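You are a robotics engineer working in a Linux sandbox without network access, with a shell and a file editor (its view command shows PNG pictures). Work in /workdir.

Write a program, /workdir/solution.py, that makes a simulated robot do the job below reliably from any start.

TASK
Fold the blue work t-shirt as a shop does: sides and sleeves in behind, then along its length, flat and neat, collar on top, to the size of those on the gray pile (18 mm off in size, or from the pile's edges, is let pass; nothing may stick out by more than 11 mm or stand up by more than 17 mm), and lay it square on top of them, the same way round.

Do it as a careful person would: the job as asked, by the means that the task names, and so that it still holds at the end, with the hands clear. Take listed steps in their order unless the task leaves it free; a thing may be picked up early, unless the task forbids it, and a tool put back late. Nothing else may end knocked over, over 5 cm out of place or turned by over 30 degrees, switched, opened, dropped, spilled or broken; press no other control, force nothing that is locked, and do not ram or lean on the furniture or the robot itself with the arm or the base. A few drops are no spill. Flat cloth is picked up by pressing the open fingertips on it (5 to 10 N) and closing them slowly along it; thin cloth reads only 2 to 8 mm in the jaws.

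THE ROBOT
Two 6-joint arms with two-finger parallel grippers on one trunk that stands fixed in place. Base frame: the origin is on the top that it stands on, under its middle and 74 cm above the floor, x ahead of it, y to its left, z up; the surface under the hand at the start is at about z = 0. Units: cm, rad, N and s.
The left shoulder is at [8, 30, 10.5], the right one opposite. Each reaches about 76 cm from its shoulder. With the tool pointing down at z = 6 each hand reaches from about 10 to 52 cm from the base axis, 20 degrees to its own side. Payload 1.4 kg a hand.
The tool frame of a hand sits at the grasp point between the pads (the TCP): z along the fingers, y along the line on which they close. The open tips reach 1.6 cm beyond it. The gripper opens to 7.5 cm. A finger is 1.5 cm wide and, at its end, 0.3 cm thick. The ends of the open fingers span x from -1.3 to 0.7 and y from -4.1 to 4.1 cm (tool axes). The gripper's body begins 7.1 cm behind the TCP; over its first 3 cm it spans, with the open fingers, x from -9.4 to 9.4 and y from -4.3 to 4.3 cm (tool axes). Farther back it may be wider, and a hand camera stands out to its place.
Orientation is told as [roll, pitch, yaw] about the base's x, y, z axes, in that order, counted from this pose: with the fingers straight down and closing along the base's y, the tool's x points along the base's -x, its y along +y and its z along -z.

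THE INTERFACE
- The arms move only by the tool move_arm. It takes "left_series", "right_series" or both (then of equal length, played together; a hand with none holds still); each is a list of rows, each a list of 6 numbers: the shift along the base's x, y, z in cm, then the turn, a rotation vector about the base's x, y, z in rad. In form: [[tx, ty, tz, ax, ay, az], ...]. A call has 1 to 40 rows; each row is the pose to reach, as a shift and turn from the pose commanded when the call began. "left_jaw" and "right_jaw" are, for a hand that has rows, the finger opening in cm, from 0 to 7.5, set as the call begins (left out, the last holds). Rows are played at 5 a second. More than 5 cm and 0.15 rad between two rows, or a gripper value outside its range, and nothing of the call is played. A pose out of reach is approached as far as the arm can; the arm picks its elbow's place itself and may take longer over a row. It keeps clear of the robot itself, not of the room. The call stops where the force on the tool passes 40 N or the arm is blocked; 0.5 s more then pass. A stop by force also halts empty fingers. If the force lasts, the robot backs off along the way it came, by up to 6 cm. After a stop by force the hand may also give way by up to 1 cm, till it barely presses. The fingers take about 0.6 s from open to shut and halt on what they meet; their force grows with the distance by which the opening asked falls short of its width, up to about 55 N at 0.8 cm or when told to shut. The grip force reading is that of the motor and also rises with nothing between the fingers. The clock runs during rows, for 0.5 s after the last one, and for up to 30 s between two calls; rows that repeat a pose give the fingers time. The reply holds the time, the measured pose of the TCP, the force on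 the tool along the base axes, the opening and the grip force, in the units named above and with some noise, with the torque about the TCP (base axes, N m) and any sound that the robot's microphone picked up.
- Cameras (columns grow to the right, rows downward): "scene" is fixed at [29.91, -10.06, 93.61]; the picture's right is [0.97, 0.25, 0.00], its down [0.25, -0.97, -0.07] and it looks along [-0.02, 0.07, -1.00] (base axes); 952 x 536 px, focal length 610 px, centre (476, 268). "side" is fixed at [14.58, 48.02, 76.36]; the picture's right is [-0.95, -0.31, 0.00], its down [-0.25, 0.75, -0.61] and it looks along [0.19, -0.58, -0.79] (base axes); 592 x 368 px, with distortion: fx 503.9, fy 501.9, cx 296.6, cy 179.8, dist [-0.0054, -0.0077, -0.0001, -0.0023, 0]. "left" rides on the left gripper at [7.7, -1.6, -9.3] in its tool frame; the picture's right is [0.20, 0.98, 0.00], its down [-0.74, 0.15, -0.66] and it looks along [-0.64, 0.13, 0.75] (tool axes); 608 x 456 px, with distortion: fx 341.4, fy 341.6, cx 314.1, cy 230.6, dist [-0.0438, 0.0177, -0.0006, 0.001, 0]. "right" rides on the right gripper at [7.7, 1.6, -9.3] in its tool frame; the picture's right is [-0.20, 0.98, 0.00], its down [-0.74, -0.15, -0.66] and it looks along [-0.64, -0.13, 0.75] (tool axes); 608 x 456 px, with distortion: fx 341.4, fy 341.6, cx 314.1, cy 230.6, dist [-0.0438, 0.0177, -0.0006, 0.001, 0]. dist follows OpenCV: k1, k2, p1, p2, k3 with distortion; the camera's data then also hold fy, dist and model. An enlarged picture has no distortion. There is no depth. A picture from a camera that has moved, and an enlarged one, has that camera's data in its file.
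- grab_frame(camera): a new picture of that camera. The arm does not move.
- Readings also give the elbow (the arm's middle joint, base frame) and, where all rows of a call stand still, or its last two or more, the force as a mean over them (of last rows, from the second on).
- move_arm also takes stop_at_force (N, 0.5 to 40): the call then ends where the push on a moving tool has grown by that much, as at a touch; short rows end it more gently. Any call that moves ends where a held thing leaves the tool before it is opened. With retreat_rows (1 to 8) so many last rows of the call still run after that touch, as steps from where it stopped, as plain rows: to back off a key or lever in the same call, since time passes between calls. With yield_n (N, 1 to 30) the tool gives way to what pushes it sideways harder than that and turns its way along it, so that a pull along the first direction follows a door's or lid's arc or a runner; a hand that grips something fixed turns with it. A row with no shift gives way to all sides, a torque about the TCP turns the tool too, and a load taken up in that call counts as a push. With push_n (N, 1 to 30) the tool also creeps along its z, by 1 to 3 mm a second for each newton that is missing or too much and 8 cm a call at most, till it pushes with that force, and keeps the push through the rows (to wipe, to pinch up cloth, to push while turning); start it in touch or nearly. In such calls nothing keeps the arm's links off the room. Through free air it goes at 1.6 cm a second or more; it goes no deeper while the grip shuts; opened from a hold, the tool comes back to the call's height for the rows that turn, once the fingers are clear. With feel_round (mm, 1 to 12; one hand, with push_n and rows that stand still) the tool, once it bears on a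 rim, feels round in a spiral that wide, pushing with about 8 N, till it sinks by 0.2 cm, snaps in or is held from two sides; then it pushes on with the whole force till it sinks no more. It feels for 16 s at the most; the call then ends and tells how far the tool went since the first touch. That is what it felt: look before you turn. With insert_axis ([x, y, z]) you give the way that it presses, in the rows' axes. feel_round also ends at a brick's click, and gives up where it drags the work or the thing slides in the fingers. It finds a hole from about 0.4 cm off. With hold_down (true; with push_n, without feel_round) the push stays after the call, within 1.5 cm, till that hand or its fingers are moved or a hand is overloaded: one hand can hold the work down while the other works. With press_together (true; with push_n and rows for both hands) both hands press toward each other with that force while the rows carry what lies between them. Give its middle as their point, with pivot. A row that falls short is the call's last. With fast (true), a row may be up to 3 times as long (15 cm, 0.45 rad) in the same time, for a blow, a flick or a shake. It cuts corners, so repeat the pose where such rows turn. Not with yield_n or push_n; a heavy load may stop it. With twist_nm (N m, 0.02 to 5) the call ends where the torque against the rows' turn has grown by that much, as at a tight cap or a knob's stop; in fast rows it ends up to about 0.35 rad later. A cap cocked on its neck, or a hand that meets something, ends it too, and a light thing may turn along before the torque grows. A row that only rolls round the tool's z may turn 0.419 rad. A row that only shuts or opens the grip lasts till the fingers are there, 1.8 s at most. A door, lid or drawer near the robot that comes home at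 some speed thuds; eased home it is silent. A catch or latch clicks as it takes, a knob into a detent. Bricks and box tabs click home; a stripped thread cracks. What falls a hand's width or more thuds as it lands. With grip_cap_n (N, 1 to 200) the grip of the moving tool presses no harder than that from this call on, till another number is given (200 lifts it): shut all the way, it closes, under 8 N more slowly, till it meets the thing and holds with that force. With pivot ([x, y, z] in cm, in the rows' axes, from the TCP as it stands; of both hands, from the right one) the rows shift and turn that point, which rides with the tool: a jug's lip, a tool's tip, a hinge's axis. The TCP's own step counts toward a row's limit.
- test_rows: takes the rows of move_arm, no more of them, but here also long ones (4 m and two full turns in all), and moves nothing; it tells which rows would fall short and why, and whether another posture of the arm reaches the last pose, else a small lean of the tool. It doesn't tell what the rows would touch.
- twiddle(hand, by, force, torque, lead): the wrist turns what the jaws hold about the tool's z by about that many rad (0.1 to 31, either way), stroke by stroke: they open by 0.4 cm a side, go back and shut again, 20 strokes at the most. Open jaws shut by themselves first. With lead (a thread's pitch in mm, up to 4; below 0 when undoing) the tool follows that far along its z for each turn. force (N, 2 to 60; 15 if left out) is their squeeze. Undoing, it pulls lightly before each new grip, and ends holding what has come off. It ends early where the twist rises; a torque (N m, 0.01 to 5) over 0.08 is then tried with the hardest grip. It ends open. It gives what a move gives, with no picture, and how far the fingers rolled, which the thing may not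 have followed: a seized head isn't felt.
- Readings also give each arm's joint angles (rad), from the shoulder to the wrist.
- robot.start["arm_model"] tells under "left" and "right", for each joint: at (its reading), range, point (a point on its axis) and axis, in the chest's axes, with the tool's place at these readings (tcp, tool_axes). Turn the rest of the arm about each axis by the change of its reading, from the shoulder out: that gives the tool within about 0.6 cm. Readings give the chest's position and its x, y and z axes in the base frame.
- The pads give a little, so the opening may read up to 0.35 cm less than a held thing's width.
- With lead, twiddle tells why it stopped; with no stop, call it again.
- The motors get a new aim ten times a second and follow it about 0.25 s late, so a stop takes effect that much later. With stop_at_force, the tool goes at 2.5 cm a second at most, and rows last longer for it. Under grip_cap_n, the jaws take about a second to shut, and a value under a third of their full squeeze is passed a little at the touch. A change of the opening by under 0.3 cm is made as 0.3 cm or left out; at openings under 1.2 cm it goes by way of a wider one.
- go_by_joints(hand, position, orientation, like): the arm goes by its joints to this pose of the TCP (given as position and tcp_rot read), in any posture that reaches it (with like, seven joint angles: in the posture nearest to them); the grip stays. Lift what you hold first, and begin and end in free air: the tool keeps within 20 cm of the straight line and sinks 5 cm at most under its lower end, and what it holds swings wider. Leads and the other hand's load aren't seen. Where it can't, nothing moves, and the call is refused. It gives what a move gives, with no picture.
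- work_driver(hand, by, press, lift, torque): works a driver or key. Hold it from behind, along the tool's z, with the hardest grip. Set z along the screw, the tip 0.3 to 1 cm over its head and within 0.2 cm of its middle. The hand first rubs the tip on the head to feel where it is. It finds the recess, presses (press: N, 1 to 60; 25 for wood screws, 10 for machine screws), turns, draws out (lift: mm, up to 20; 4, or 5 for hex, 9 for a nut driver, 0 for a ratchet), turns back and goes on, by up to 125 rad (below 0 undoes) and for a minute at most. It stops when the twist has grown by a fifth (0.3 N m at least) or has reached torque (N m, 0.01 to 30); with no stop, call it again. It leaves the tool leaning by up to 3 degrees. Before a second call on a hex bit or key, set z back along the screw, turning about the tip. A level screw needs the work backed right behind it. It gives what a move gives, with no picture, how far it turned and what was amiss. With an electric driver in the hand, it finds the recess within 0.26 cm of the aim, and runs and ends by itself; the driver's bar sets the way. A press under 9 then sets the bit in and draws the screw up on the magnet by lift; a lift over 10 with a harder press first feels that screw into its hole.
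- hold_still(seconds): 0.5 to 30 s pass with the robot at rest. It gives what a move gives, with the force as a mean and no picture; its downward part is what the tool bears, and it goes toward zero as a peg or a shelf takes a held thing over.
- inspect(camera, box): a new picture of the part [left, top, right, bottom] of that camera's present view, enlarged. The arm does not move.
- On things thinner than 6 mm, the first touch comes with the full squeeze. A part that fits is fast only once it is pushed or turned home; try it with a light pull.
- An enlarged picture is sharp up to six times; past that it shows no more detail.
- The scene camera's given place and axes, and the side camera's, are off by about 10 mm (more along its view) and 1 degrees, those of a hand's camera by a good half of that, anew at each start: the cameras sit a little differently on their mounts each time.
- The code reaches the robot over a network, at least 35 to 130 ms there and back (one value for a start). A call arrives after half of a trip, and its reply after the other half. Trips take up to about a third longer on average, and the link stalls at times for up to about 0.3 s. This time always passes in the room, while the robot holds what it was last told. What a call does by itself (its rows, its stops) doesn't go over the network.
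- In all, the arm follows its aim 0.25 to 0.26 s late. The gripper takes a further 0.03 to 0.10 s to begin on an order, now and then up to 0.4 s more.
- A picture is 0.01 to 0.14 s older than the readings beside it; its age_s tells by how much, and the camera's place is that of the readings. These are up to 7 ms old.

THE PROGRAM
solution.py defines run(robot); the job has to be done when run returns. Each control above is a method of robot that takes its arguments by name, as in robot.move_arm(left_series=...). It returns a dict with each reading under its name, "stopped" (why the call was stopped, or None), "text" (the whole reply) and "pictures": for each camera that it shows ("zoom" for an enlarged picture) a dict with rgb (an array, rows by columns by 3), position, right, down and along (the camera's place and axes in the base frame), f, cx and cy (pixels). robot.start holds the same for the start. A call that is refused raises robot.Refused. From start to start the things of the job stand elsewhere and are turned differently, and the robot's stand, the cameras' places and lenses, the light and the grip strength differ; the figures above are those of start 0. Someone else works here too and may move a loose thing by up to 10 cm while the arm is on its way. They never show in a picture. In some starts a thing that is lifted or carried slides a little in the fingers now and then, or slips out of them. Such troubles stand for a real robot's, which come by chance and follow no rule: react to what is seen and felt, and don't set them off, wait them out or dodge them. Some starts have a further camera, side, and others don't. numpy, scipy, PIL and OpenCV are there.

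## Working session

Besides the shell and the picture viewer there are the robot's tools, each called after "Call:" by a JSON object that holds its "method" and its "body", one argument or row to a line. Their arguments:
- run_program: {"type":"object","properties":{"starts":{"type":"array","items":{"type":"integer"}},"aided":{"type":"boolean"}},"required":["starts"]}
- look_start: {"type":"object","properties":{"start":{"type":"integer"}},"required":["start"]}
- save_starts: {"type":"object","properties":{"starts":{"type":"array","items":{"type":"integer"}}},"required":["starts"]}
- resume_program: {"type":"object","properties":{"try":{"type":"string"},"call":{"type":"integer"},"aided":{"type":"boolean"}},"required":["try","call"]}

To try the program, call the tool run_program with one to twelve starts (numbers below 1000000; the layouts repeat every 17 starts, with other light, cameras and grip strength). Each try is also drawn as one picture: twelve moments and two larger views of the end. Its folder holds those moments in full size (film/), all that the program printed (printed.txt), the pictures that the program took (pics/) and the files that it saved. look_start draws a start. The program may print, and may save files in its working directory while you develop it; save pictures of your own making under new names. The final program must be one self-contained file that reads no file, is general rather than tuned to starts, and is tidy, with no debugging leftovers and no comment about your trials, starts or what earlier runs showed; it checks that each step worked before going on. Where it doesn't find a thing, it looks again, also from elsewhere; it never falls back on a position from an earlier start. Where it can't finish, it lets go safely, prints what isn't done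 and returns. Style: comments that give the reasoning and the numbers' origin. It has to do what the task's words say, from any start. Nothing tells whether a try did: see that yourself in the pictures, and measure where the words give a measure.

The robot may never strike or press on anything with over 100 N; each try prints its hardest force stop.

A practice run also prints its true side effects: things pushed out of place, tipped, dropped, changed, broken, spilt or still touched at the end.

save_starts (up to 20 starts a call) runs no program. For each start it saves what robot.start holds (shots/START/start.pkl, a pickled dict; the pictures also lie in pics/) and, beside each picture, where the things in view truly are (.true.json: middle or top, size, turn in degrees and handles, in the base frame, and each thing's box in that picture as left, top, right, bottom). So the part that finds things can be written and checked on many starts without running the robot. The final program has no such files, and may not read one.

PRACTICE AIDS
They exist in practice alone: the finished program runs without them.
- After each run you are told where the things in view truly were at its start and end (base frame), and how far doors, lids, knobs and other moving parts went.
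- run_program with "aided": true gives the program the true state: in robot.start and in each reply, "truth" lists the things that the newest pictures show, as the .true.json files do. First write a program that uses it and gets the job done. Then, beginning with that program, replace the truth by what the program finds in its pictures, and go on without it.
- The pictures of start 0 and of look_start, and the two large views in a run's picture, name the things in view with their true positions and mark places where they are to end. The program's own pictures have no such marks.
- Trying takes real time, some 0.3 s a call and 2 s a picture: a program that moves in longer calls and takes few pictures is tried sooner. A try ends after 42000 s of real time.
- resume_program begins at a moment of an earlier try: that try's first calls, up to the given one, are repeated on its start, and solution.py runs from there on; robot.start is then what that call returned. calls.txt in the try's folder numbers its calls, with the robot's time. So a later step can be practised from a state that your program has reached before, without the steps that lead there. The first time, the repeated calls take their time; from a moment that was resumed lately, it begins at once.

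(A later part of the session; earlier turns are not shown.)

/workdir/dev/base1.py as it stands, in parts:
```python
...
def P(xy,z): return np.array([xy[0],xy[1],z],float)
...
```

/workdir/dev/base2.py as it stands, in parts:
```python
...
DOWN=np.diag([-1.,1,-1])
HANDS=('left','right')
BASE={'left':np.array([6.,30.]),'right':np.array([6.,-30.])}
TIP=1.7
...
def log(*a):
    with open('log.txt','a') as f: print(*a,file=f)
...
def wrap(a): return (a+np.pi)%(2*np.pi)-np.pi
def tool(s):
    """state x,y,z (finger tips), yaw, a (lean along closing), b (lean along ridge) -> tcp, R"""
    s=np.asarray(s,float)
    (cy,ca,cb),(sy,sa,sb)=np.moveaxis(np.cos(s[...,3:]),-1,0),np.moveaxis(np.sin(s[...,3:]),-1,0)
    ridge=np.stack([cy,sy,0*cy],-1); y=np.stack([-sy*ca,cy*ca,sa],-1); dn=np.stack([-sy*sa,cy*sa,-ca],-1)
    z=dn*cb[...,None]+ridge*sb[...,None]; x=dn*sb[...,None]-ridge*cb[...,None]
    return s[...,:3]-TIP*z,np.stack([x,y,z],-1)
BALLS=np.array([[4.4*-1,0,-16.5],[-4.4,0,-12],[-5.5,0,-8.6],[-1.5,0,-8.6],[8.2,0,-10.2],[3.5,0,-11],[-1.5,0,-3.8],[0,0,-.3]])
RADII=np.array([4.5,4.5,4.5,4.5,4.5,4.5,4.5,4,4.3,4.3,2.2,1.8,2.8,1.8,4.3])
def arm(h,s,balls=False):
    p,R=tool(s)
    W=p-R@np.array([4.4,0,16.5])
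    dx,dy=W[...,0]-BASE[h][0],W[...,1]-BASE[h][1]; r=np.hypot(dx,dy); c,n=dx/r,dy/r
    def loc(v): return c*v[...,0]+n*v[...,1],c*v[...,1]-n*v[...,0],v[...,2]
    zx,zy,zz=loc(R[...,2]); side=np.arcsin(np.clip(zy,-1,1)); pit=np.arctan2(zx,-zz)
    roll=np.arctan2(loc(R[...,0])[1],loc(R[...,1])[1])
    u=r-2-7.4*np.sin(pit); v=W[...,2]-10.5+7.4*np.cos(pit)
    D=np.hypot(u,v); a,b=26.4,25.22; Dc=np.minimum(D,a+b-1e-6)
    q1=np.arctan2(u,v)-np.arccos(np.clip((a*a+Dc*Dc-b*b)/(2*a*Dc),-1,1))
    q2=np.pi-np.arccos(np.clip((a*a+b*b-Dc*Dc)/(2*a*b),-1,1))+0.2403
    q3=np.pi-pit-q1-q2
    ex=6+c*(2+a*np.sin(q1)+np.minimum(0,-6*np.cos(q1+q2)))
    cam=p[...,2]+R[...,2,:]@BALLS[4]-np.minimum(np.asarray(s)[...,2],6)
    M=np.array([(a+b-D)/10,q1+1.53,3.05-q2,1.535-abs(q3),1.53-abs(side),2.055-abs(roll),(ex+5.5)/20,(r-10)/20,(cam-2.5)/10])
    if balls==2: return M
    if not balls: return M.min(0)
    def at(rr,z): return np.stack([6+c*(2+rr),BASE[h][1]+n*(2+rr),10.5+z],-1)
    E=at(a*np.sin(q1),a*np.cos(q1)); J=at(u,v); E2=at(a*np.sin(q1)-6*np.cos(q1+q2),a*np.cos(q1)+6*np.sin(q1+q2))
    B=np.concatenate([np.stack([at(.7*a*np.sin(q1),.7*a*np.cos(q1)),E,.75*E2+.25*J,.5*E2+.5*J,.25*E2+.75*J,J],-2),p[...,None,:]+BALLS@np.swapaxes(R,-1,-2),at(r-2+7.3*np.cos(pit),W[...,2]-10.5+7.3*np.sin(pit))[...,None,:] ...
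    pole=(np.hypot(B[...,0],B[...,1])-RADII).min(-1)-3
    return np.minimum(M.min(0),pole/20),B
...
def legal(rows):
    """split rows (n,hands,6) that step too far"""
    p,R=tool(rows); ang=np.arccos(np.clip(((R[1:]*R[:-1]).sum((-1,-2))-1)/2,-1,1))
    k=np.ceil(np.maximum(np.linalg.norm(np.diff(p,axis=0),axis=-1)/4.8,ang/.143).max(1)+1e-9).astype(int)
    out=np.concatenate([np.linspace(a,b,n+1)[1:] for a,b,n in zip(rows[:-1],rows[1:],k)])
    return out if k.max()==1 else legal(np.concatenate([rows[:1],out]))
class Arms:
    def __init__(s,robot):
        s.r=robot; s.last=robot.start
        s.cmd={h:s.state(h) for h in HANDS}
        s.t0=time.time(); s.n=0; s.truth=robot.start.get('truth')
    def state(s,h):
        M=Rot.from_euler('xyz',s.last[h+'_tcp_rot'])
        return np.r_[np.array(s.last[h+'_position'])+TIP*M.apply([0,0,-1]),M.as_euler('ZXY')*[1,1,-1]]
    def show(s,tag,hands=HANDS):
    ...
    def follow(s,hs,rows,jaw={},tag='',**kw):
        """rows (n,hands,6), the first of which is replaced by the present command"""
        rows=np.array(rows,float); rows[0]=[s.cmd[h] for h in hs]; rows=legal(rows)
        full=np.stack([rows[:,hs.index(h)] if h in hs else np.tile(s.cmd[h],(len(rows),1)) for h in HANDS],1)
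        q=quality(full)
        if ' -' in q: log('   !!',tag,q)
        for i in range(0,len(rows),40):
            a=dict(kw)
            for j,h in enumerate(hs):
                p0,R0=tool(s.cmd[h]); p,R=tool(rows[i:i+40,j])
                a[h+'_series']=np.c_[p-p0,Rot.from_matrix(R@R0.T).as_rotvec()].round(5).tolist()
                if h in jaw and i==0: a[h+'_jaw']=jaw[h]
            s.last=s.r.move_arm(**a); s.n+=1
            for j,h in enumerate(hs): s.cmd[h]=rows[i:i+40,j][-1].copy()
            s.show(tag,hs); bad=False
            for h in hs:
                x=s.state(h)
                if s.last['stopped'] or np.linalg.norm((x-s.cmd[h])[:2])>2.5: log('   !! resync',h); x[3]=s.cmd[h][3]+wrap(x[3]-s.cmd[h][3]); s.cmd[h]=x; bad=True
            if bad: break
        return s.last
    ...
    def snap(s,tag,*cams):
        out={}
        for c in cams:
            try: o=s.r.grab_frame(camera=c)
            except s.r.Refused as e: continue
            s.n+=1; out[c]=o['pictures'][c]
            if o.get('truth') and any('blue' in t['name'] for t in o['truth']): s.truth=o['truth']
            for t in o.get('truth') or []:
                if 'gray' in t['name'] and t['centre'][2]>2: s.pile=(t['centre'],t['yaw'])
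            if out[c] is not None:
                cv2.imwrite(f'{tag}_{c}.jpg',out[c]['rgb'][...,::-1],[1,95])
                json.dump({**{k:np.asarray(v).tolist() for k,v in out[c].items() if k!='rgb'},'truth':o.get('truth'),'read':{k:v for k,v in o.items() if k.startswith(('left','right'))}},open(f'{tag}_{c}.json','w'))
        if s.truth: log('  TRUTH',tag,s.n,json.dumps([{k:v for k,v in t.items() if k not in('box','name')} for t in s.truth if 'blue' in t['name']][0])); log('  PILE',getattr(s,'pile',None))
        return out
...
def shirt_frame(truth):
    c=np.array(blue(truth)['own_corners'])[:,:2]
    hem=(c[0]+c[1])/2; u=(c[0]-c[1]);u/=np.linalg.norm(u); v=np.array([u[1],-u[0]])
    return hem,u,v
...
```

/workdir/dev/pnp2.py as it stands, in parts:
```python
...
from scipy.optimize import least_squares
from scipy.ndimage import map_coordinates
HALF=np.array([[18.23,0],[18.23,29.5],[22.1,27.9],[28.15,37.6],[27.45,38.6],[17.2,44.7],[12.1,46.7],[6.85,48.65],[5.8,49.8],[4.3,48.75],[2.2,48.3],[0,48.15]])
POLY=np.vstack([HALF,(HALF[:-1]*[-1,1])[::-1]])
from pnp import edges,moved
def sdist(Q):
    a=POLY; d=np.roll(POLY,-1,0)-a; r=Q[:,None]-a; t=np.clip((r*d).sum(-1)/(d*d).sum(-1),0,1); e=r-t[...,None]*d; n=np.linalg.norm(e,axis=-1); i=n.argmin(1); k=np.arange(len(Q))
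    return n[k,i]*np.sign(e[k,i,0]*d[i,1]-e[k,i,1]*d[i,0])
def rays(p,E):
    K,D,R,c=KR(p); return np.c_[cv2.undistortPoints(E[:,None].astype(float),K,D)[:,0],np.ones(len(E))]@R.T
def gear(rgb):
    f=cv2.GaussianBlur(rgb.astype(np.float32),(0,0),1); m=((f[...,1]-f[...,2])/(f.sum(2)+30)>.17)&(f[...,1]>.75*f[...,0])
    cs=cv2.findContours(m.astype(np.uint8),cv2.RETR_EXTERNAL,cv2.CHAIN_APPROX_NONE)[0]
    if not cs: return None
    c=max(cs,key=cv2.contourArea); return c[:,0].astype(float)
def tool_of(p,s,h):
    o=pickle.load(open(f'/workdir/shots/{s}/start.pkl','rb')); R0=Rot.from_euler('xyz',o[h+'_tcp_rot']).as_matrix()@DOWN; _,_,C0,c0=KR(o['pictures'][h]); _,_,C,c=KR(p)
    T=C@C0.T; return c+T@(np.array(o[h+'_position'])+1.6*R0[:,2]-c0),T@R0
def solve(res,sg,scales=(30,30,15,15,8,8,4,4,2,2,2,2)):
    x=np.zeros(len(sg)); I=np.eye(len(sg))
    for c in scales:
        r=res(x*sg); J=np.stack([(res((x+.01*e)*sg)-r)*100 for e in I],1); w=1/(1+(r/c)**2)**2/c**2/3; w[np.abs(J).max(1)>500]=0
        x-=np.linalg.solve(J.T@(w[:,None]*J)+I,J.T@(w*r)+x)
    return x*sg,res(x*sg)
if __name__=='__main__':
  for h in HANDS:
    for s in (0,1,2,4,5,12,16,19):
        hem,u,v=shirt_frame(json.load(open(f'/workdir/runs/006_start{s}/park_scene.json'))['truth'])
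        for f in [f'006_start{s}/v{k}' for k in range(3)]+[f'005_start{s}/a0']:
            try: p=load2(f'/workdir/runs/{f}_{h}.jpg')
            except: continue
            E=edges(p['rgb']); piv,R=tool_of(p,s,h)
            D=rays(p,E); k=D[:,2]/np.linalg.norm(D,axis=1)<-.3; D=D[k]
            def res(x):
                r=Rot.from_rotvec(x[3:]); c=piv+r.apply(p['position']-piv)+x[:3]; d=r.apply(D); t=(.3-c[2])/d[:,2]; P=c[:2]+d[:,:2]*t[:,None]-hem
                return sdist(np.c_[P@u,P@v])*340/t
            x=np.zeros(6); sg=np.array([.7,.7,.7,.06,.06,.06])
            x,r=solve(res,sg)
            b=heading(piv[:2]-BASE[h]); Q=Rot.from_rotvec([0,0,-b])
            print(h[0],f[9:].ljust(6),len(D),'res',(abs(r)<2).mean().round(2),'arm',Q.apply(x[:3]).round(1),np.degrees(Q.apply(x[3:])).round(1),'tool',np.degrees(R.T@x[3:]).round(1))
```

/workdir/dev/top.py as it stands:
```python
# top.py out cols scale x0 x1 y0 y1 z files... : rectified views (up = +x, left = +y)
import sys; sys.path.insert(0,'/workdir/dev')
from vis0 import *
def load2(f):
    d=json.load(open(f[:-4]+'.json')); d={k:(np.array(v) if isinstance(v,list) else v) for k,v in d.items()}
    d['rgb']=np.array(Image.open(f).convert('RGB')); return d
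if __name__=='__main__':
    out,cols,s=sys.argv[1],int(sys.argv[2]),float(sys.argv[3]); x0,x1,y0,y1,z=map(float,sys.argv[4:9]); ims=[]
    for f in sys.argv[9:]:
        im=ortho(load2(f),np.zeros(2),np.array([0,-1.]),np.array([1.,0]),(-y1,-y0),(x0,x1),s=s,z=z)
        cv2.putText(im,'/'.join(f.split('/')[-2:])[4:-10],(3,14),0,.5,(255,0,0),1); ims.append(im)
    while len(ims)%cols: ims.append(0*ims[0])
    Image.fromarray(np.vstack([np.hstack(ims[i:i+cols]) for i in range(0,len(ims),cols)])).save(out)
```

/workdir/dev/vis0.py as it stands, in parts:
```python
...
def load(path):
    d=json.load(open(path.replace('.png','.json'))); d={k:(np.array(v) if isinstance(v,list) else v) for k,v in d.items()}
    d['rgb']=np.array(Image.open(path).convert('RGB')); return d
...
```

View /tmp/m.png

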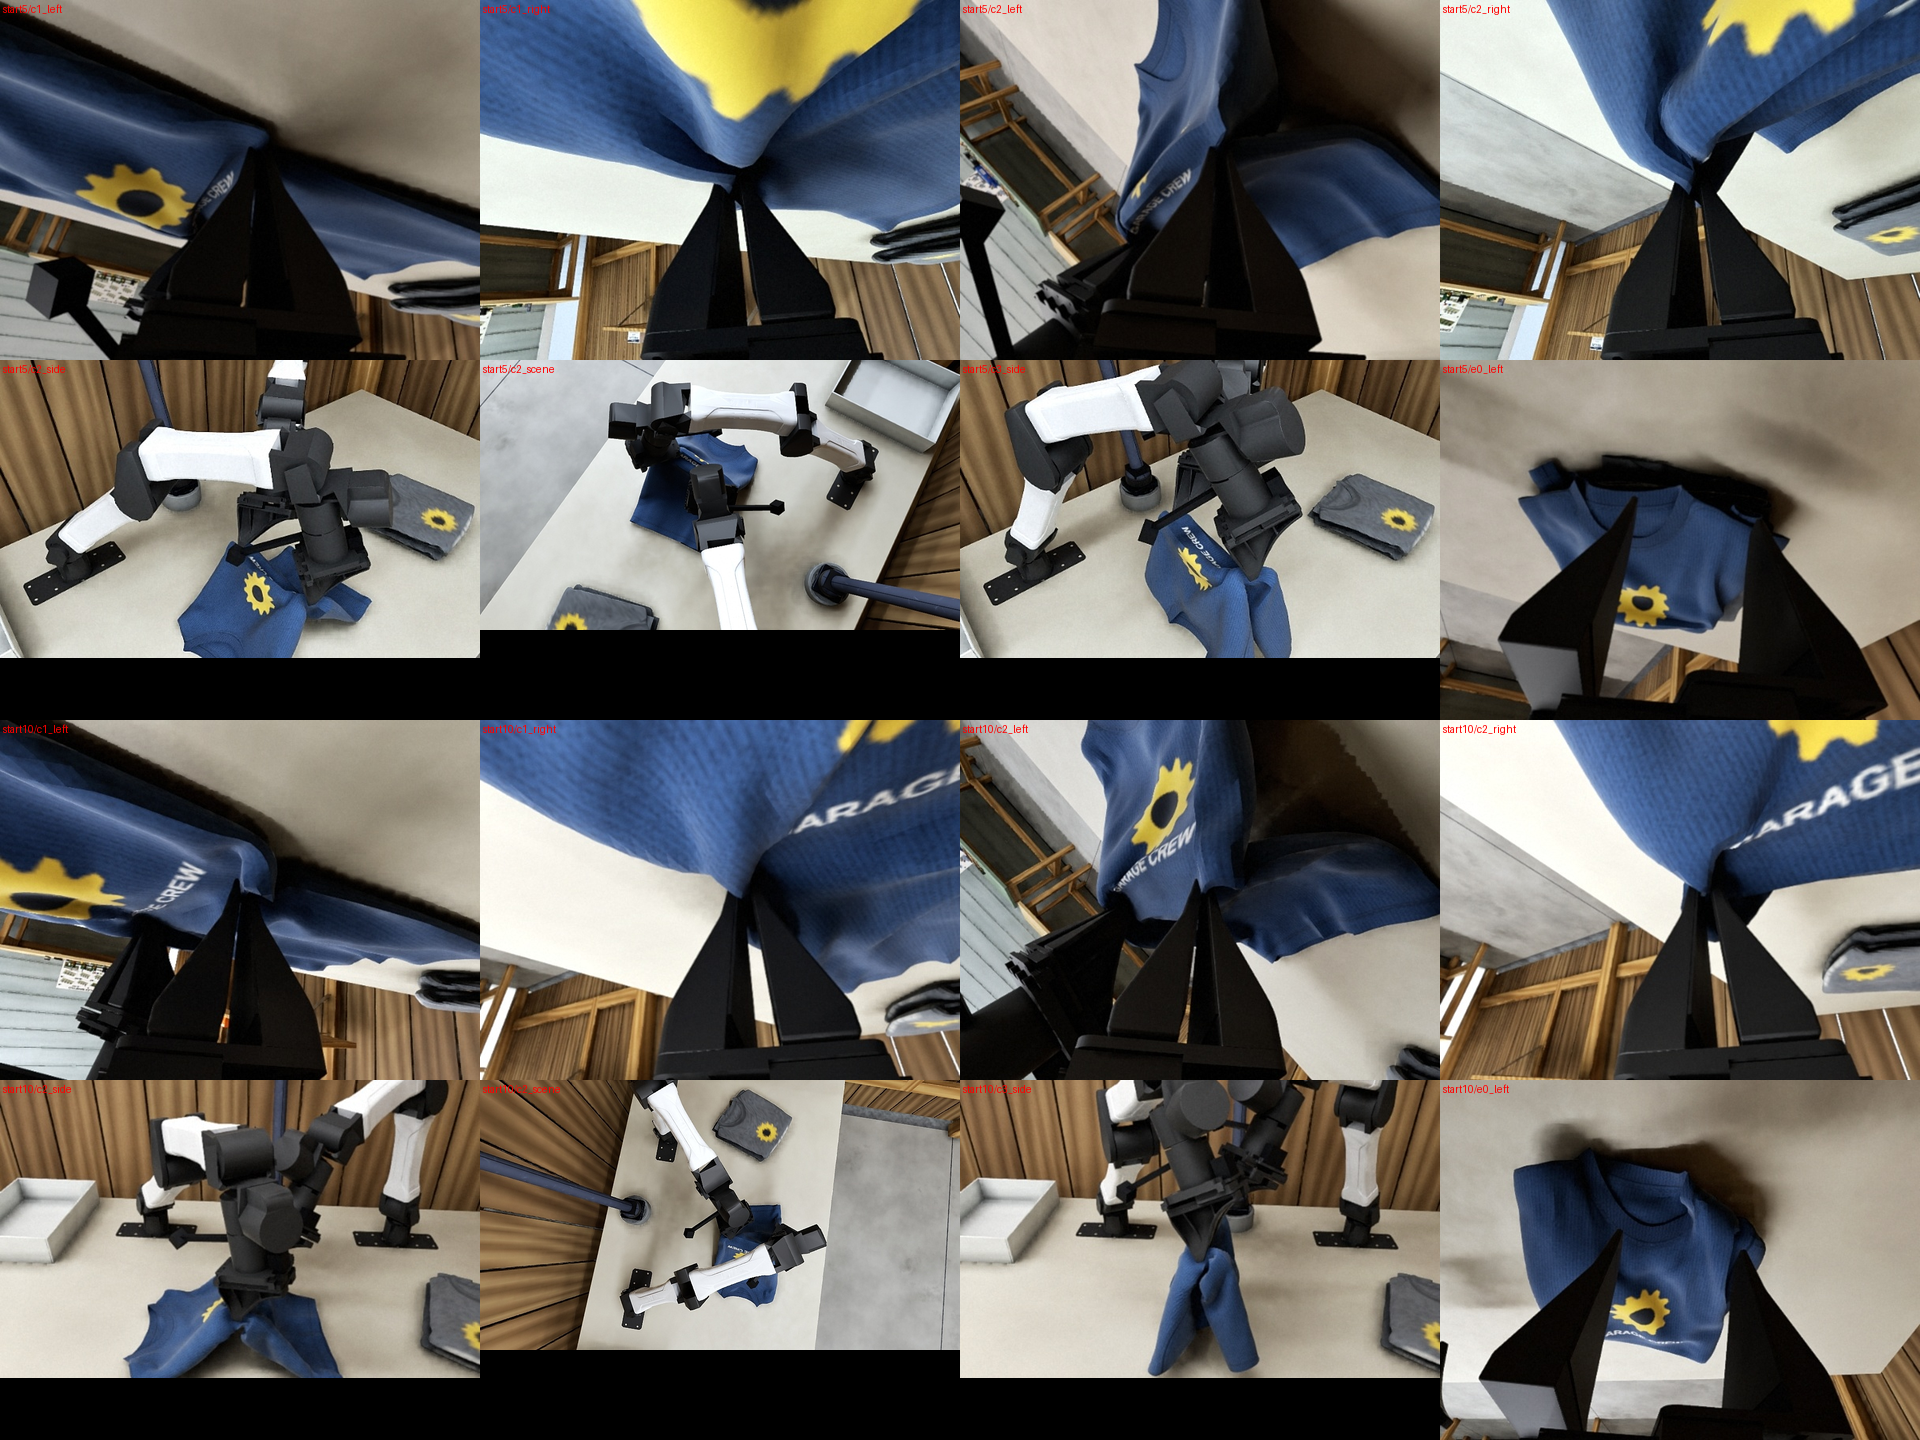

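```bash
cd /workdir; grep -A3 " close" runs/005_start8/log.txt | grep -v TRUTH | cut -c1-200 | head -24; grep -n "jaw.: 0" runs/005_start8/calls.txt | cut -c1-300 | head -3; sed -n 1,12p runs/005_start8/calls.txt | cut -c1-200; grep "TRUTH [ab]9" runs/005_start5/log.txt
```

```text
[6] a close t=12.9 real=458 stopped=None
     left [23.42 14.66  0.27] [-80.   1.   0.] err [ 0.24 -0.01  0.85] [-0.1  0.7  0.2] F [0.2, -1.1, 6.9] w 0.34 g 14.0
     right [ 30.66 -27.59   0.42] [100.  -2.  -1.] err [0.7  0.01 0.9 ] [-0.2 -1.9 -0.5] F [-0.7, 0.5, 8.6] w 0.32 g 49.9
--
[23] b close t=28.2 real=1073 stopped=None
     left [39.75 14.78  0.2 ] [-88.   1.   0.] err [ 0.49 -0.07  1.33] [-0.   1.4  0.2] F [2.2, -2.1, 7.5] w 0.13 g 50.2
     right [ 41.98 -27.87   0.37] [92. -1. -0.] err [0.4  0.03 1.31] [ 0.  -1.1 -0.2] F [1.1, 0.4, 5.6] w 0.32 g 50.1
--
[41] c close t=52.4 real=1731 stopped=None
     left [26.02 -9.    0.97] [14. -2. 19.] err [ 0.31 -0.53  1.71] [-0.4 -2.1  0.5] F [-0.7, 0.2, 5.9] w 0.82 g 11.2
     right [42.46 -6.93  0.41] [54.  1. 13.] err [0.   0.33 1.66] [0.2 0.6 1.1] F [0.9, -0.5, 7.5] w 0.23 g 49.2
1 4.9 s move_arm
2 6.1 s move_arm
3 6.9 s move_arm
4 7.0 s grab_frame
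5 7.2 s grab_frame
6 12.9 s move_arm
7 13.0 s grab_frame
8 13.1 s grab_frame
9 16.6 s move_arm
10 16.7 s grab_frame
11 16.9 s grab_frame
12 20.9 s move_arm
  TRUTH a9 17 {"centre": [40.7, -6.2, 0.5], "corners": [[55.7, -25.5, 1.4], [52.5, 20.0, 0.7], [24.2, 18.8, 0.2], [17.4, -20.6, 0.2]], "top_z": 2.2, "own_corners": [[45.8, 20.1, 0.2], [24.2, 18.8, 0.2], [17.4, -20.6, 0.2], [43.1, -19.4, 0.1]], "lies_open": 0.78, "neck": [45.6, -27.7, 0.2]}
  TRUTH b9 35 {"centre": [40.0, -5.9, 0.7], "corners": [[51.7, -25.5, 1.5], [48.7, 20.2, 1.1], [27.6, 18.3, 0.6], [31.5, -27.8, 1.3]], "top_z": 2.9, "own_corners": [[42.4, 19.8, 0.2], [34.3, 19.4, 0.2], [39.3, -20.5, 0.1], [39.6, -17.3, 0.1]], "lies_open": 0.54, "neck": [41.7, -27.4, 0.2]}
```

```bash
cd /workdir; python3 - <<'E'
s=open('dev/base2.py').read()
s=s.replace("def tool(s):","ERR={h:np.zeros(6) for h in HANDS}\ndef tool(s):")
s=s.replace("BALLS=np.array","""def hidden(h,tip,R,e=None):
    \"\"\"true = read + shift, turn (base frame)\"\"\"
    e=ERR[h] if e is None else e
    out=(tip-np.r_[BASE[h],0])*[1,1,0]; out=out/np.linalg.norm(out,axis=-1,keepdims=True); side=np.cross([0,0,1.],out); z=R[...,2]
    return e[0]*out+e[1]*side+[0,0,e[2]],e[3]*np.cross(z,side)+e[4]*side+e[5]*z
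def turned(w,R):
    V=np.swapaxes(R,-1,-2); w=w[...,None,:]; c=np.cross(w,V)
    return np.swapaxes(V+c+.5*np.cross(w,c),-1,-2)
def command(h,s):
    s=np.asarray(s,float); R=tool(s)[1]; d,w=hidden(h,s[...,:3],R); R=turned(-w,R)
    return s[...,:3]-d-TIP*R[...,2],R
BALLS=np.array""")
s=s.replace("    p,R=tool(s)\n    W=","    p,R=command(h,s)\n    W=")
s=s.replace("""        return np.r_[np.array(s.last[h+'_position'])+TIP*M.apply([0,0,-1]),M.as_euler('ZXY')*[1,1,-1]]""","""        tip=np.array(s.last[h+'_position'])+TIP*M.apply([0,0,-1]); d,w=hidden(h,tip,M.as_matrix()@DOWN)
        return np.r_[tip+d,(Rot.from_rotvec(w)*M).as_euler('ZXY')*[1,1,-1]]""")
s=s.replace("p0,R0=tool(s.cmd[h]); p,R=tool(rows[i:i+40,j])","p0,R0=s.sent[h]; p,R=command(h,rows[i:i+40,j]); R=Rot.from_matrix(R).as_matrix(); s.sent[h]=p[-1],R[-1]")
s=s.replace("        s.cmd={h:s.state(h) for h in HANDS}\n","        s.cmd={h:s.state(h) for h in HANDS}; s.sent={h:s.read(h) for h in HANDS}\n")
s=s.replace("    def state(s,h):","    def read(s,h): return np.array(s.last[h+'_position']),Rot.from_euler('xyz',s.last[h+'_tcp_rot']).as_matrix()@DOWN\n    def state(s,h):")
s=s.replace("rows=legal(rows)\n","rows=rows[1:] if kw.get('fast') else legal(rows)\n")
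s=s.replace("s.cmd[h]=x; bad=True","s.cmd[h]=x; s.sent[h]=s.read(h); bad=True").replace("[:2])>2.5","[:2])>4")
s=s.replace("'read':{k:v for k,v in o.items()","'read':{k:v for k,v in s.last.items()").replace("'truth':o.get('truth'),","'truth':o.get('truth'),'err':ERR.get(c,np.zeros(6)).tolist(),")
s=s.replace("        if s.truth: log('  TRUTH'","        if s.truth and 'scene' in cams: log('  TRUTH'")
s+='''
from scipy.ndimage import map_coordinates
HALF=np.array([[18.23,0],[18.23,29.5],[22.1,27.9],[28.15,37.6],[27.45,38.6],[17.2,44.7],[12.1,46.7],[6.85,48.65],[5.8,49.8],[4.3,48.75],[2.2,48.3],[0,48.15]])
POLY=np.vstack([HALF,(HALF[:-1]*[-1,1])[::-1]])
def sdist(Q):
    a=POLY; d=np.roll(POLY,-1,0)-a; r=Q[:,None]-a; t=np.clip((r*d).sum(-1)/(d*d).sum(-1),0,1); e=r-t[...,None]*d; n=np.linalg.norm(e,axis=-1); i=n.argmin(1); k=np.arange(len(Q))
    return n[k,i]*np.sign(e[k,i,0]*d[i,1]-e[k,i,1]*d[i,0])
def lens(p):
    K=np.array([[p['f'],0,p['cx']],[0,p.get('fy',p['f']),p['cy']],[0,0,1.]])
    return K,np.array(p.get('dist',np.zeros(5)),float),Rot.from_matrix(np.array([p['right'],p['down'],p['along']]).T).as_matrix(),np.array(p['position'],float)
def rays(p,E):
    K,D,R,c=lens(p); return np.c_[cv2.undistortPoints(np.asarray(E,float)[:,None],K,D)[:,0],np.ones(len(E))]@R.T
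def edges(rgb):
    f=cv2.GaussianBlur(rgb.astype(np.float32),(0,0),1.0); b=(f[...,2]-f[...,0])/(f.sum(2)+30); g=f[...,0]
    m=cv2.morphologyEx((b>0.1).astype(np.uint8),cv2.MORPH_OPEN,np.ones((3,3))); out=[]
    for c in cv2.findContours(m,cv2.RETR_EXTERNAL,cv2.CHAIN_APPROX_NONE)[0]:
        if len(c)<60: continue
        c=c[:,0].astype(float); t=np.roll(c,-4,0)-np.roll(c,4,0); n=np.c_[-t[:,1],t[:,0]]; n/=np.linalg.norm(n,axis=1)[:,None]+1e-9
        c,n=c[::3],n[::3]; k=np.arange(-5,8.1,.5); S=c[:,None]+n[:,None]*k[:,None]
        pr=map_coordinates(g,[S[...,1],S[...,0]],order=1,cval=-1); ok=(pr.min(1)>=0)&(pr[:,-1]>1.8*pr[:,0]+15)
        i=np.diff(pr,axis=1).argmax(1); out+=list((c+n*(k[i]+.25)[:,None])[ok])
    return np.array(out)
def solve(res,sg,scales=(30,30,15,15,8,8,4,4,2,2,2)):
    x=np.zeros(len(sg)); I=np.eye(len(sg))
    for c in scales:
        r=res(x*sg); J=np.stack([(res((x+.01*e)*sg)-r)*100 for e in I],1); w=1/(1+(r/c)**2)**2/c**2/6; w[np.abs(J).max(1)>500]=0
        x-=np.linalg.solve(J.T@(w[:,None]*J)+I,J.T@(w*r)+x)
    return x*sg,res(x*sg)
def hand_error(h,views,hem,u,v):
    """views: (picture, tcp, R as read)"""
    V=[]
    for p,tcp,R in views:
        D=rays(p,edges(p['rgb'])); V.append((D[D[:,2]/np.linalg.norm(D,axis=1)<-.3],np.array(p['position']),tcp+TIP*R[:,2],R))
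    def res(x):
        out=[]
        for D,c,tip,R in V:
            d,w=hidden(h,tip,R,x); r=Rot.from_rotvec(w); c=tip+d+r.apply(c-tip+R@x[6:9]); d=(r*Rot.from_rotvec(R@x[9:])).apply(D); t=(.3-c[2])/d[:,2]; P=c[:2]+d[:,:2]*t[:,None]-hem
            out.append(sdist(np.c_[P@u,P@v])*340/t)
        return np.concatenate(out)
    x,r=solve(res,np.array([.3,.3,.2,.04,.05,.05,.4,.4,.4,.008,.008,.008]))
    return x,(abs(r)<2).mean()
'''
open('dev/base3.py','w').write(s)
E
cat > /tmp/t.py <<'E'
import sys; sys.path.insert(0,'/workdir/dev')
from pnp2 import load2,tool_of
from base3 import *
for h in HANDS:
  for s in (0,1,2,4,5,12,16,19):
    fr=shirt_frame(json.load(open(f'/workdir/runs/006_start{s}/park_scene.json'))['truth']); V=[]
    for k in range(3):
        p=load2(f'/workdir/runs/006_start{s}/v{k}_{h}.jpg'); piv,R=tool_of(p,s,h); V.append((p,piv-1.6*R[:,2],R))
    o=[]
    for W in (V,V[:1]):
        t=time.time(); x,q=hand_error(h,W,*fr); o+=[x[:3].round(1),np.degrees(x[3:6]).round(1),x[6:9].round(1),round(q,2),'|']
    print(h[0],s,*o,round(time.time()-t,2))
E
timeout 300 python3 /tmp/t.py
```

```text
l 0 [ 0.1 -0.2 -0. ] [0.5 0.6 1.5] [-0.3  0.2  0.2] 0.73 | [ 0.2 -0.  -0. ] [1.3 0.7 1.3] [-0.3  0.   0.2] 0.71 | 0.12
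l 1 [ 0.3 -0.4 -0.1] [ 0.6 -3.7 -0.5] [ 0.1 -0.   0.3] 0.63 | [ 0.3 -0.2 -0.1] [ 2.2 -3.4 -0.8] [-0.6 -0.3  0.5] 0.69 | 0.14
l 2 [ 0.1 -0.1 -0. ] [ 2.4  2.8 -0.7] [-0.2  0.   0. ] 0.75 | [ 0.1  0.1 -0. ] [ 2.6  2.5 -0.5] [-0.2  0.2  0.1] 0.63 | 0.15
l 4 [ 0.1 -0.4  0.1] [1.8 1.6 5.1] [-0.4  0.3 -0.1] 0.8 | [0.2 0.  0. ] [2.2 1.2 5.2] [-0.4  0.1 -0. ] 0.69 | 0.11
l 5 [-0.1 -0.3  0. ] [-1.2 -0.5 -2.2] [-0.  -0.7  0. ] 0.74 | [ 0.  -0.1 -0. ] [-1.5 -0.9 -1.7] [-0.1 -0.2  0.2] 0.81 | 0.13
l 12 [0.1 0.3 0.1] [1.5 0.4 1.3] [ 0.9 -0.2 -0.3] 0.65 | [-0.3  0.3  0.1] [1.1 1.  1.2] [ 0.7  0.3 -0.4] 0.66 | 0.12
l 16 [ 0.1 -0.4 -0. ] [-1.1 -1.9 -1.1] [ 0.8 -0.5  0.1] 0.74 | [-0.3 -0.1 -0.1] [-0.8 -1.5 -1. ] [ 0.4 -0.3  0.2] 0.76 | 0.12
l 19 [0.  0.2 0.1] [ 1.6  2.2 -0.3] [ 0.9 -0.5 -0.5] 0.71 | [-0.2  0.3  0.1] [1.7 1.2 0.1] [ 0.5  0.3 -0.3] 0.79 | 0.12
r 0 [-0.1  0.1  0.2] [-0.9  2.8  1.6] [ 0.3  0.3 -0.5] 0.48 | [-0.1 -0.2  0.1] [0.  2.2 1.1] [ 0.3 -0.  -0.4] 0.59 | 0.16
r 1 [0.  0.1 0.1] [-0.  -0.3 -0.6] [ 1.1 -0.  -0.3] 0.7 | [-0.1 -0.3  0.1] [-0.4  0.1 -0.4] [ 0.6 -0.2 -0.3] 0.86 | 0.14
r 2 [ 0.   0.8 -0.2] [-0.7 -3.9 -0.9] [-0.8 -0.3  0.7] 0.68 | [ 0.   0.2 -0. ] [ 0.2 -3.8 -0.3] [-0.3  0.2  0.1] 0.61 | 0.12
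r 4 [-0.2  0.1 -0. ] [ 0.6 -4.3  2.8] [-0.2 -0.1  0.2] 0.66 | [ 0.1  0.1 -0. ] [ 0.5 -4.1  3.3] [-0.2 -0.   0.1] 0.8 | 0.11
r 5 [-0.1  0.3  0. ] [-0.4  0.2 -0.8] [ 0.3 -0.2  0.2] 0.54 | [ 0.1 -0.1 -0. ] [-1.   0.2 -0.7] [ 0.  -0.1  0.1] 0.54 | 0.16
r 12 [ 0.1  0.4 -0. ] [ 0.8 -4.2  3.4] [-0.2  0.1 -0. ] 0.76 | [ 0.1  0.2 -0. ] [ 1.1 -4.8  3.7] [-0.4  0.2  0.1] 0.8 | 0.13
r 16 [-0.2 -0.  -0.1] [-3.1  4.7 -0.4] [0.4 0.3 0.6] 0.33 | [-0.1 -0.1 -0.1] [-3.6  5.  -0.1] [ 0.2 -0.   0.3] 0.5 | 0.16
r 19 [0.  0.4 0. ] [ 0.3 -4.1 -0.6] [-0.2 -0.2 -0.1] 0.71 | [0.1 0.1 0. ] [ 0.4 -4.6 -0.4] [-0.3 -0.1 -0. ] 0.81 | 0.12
```

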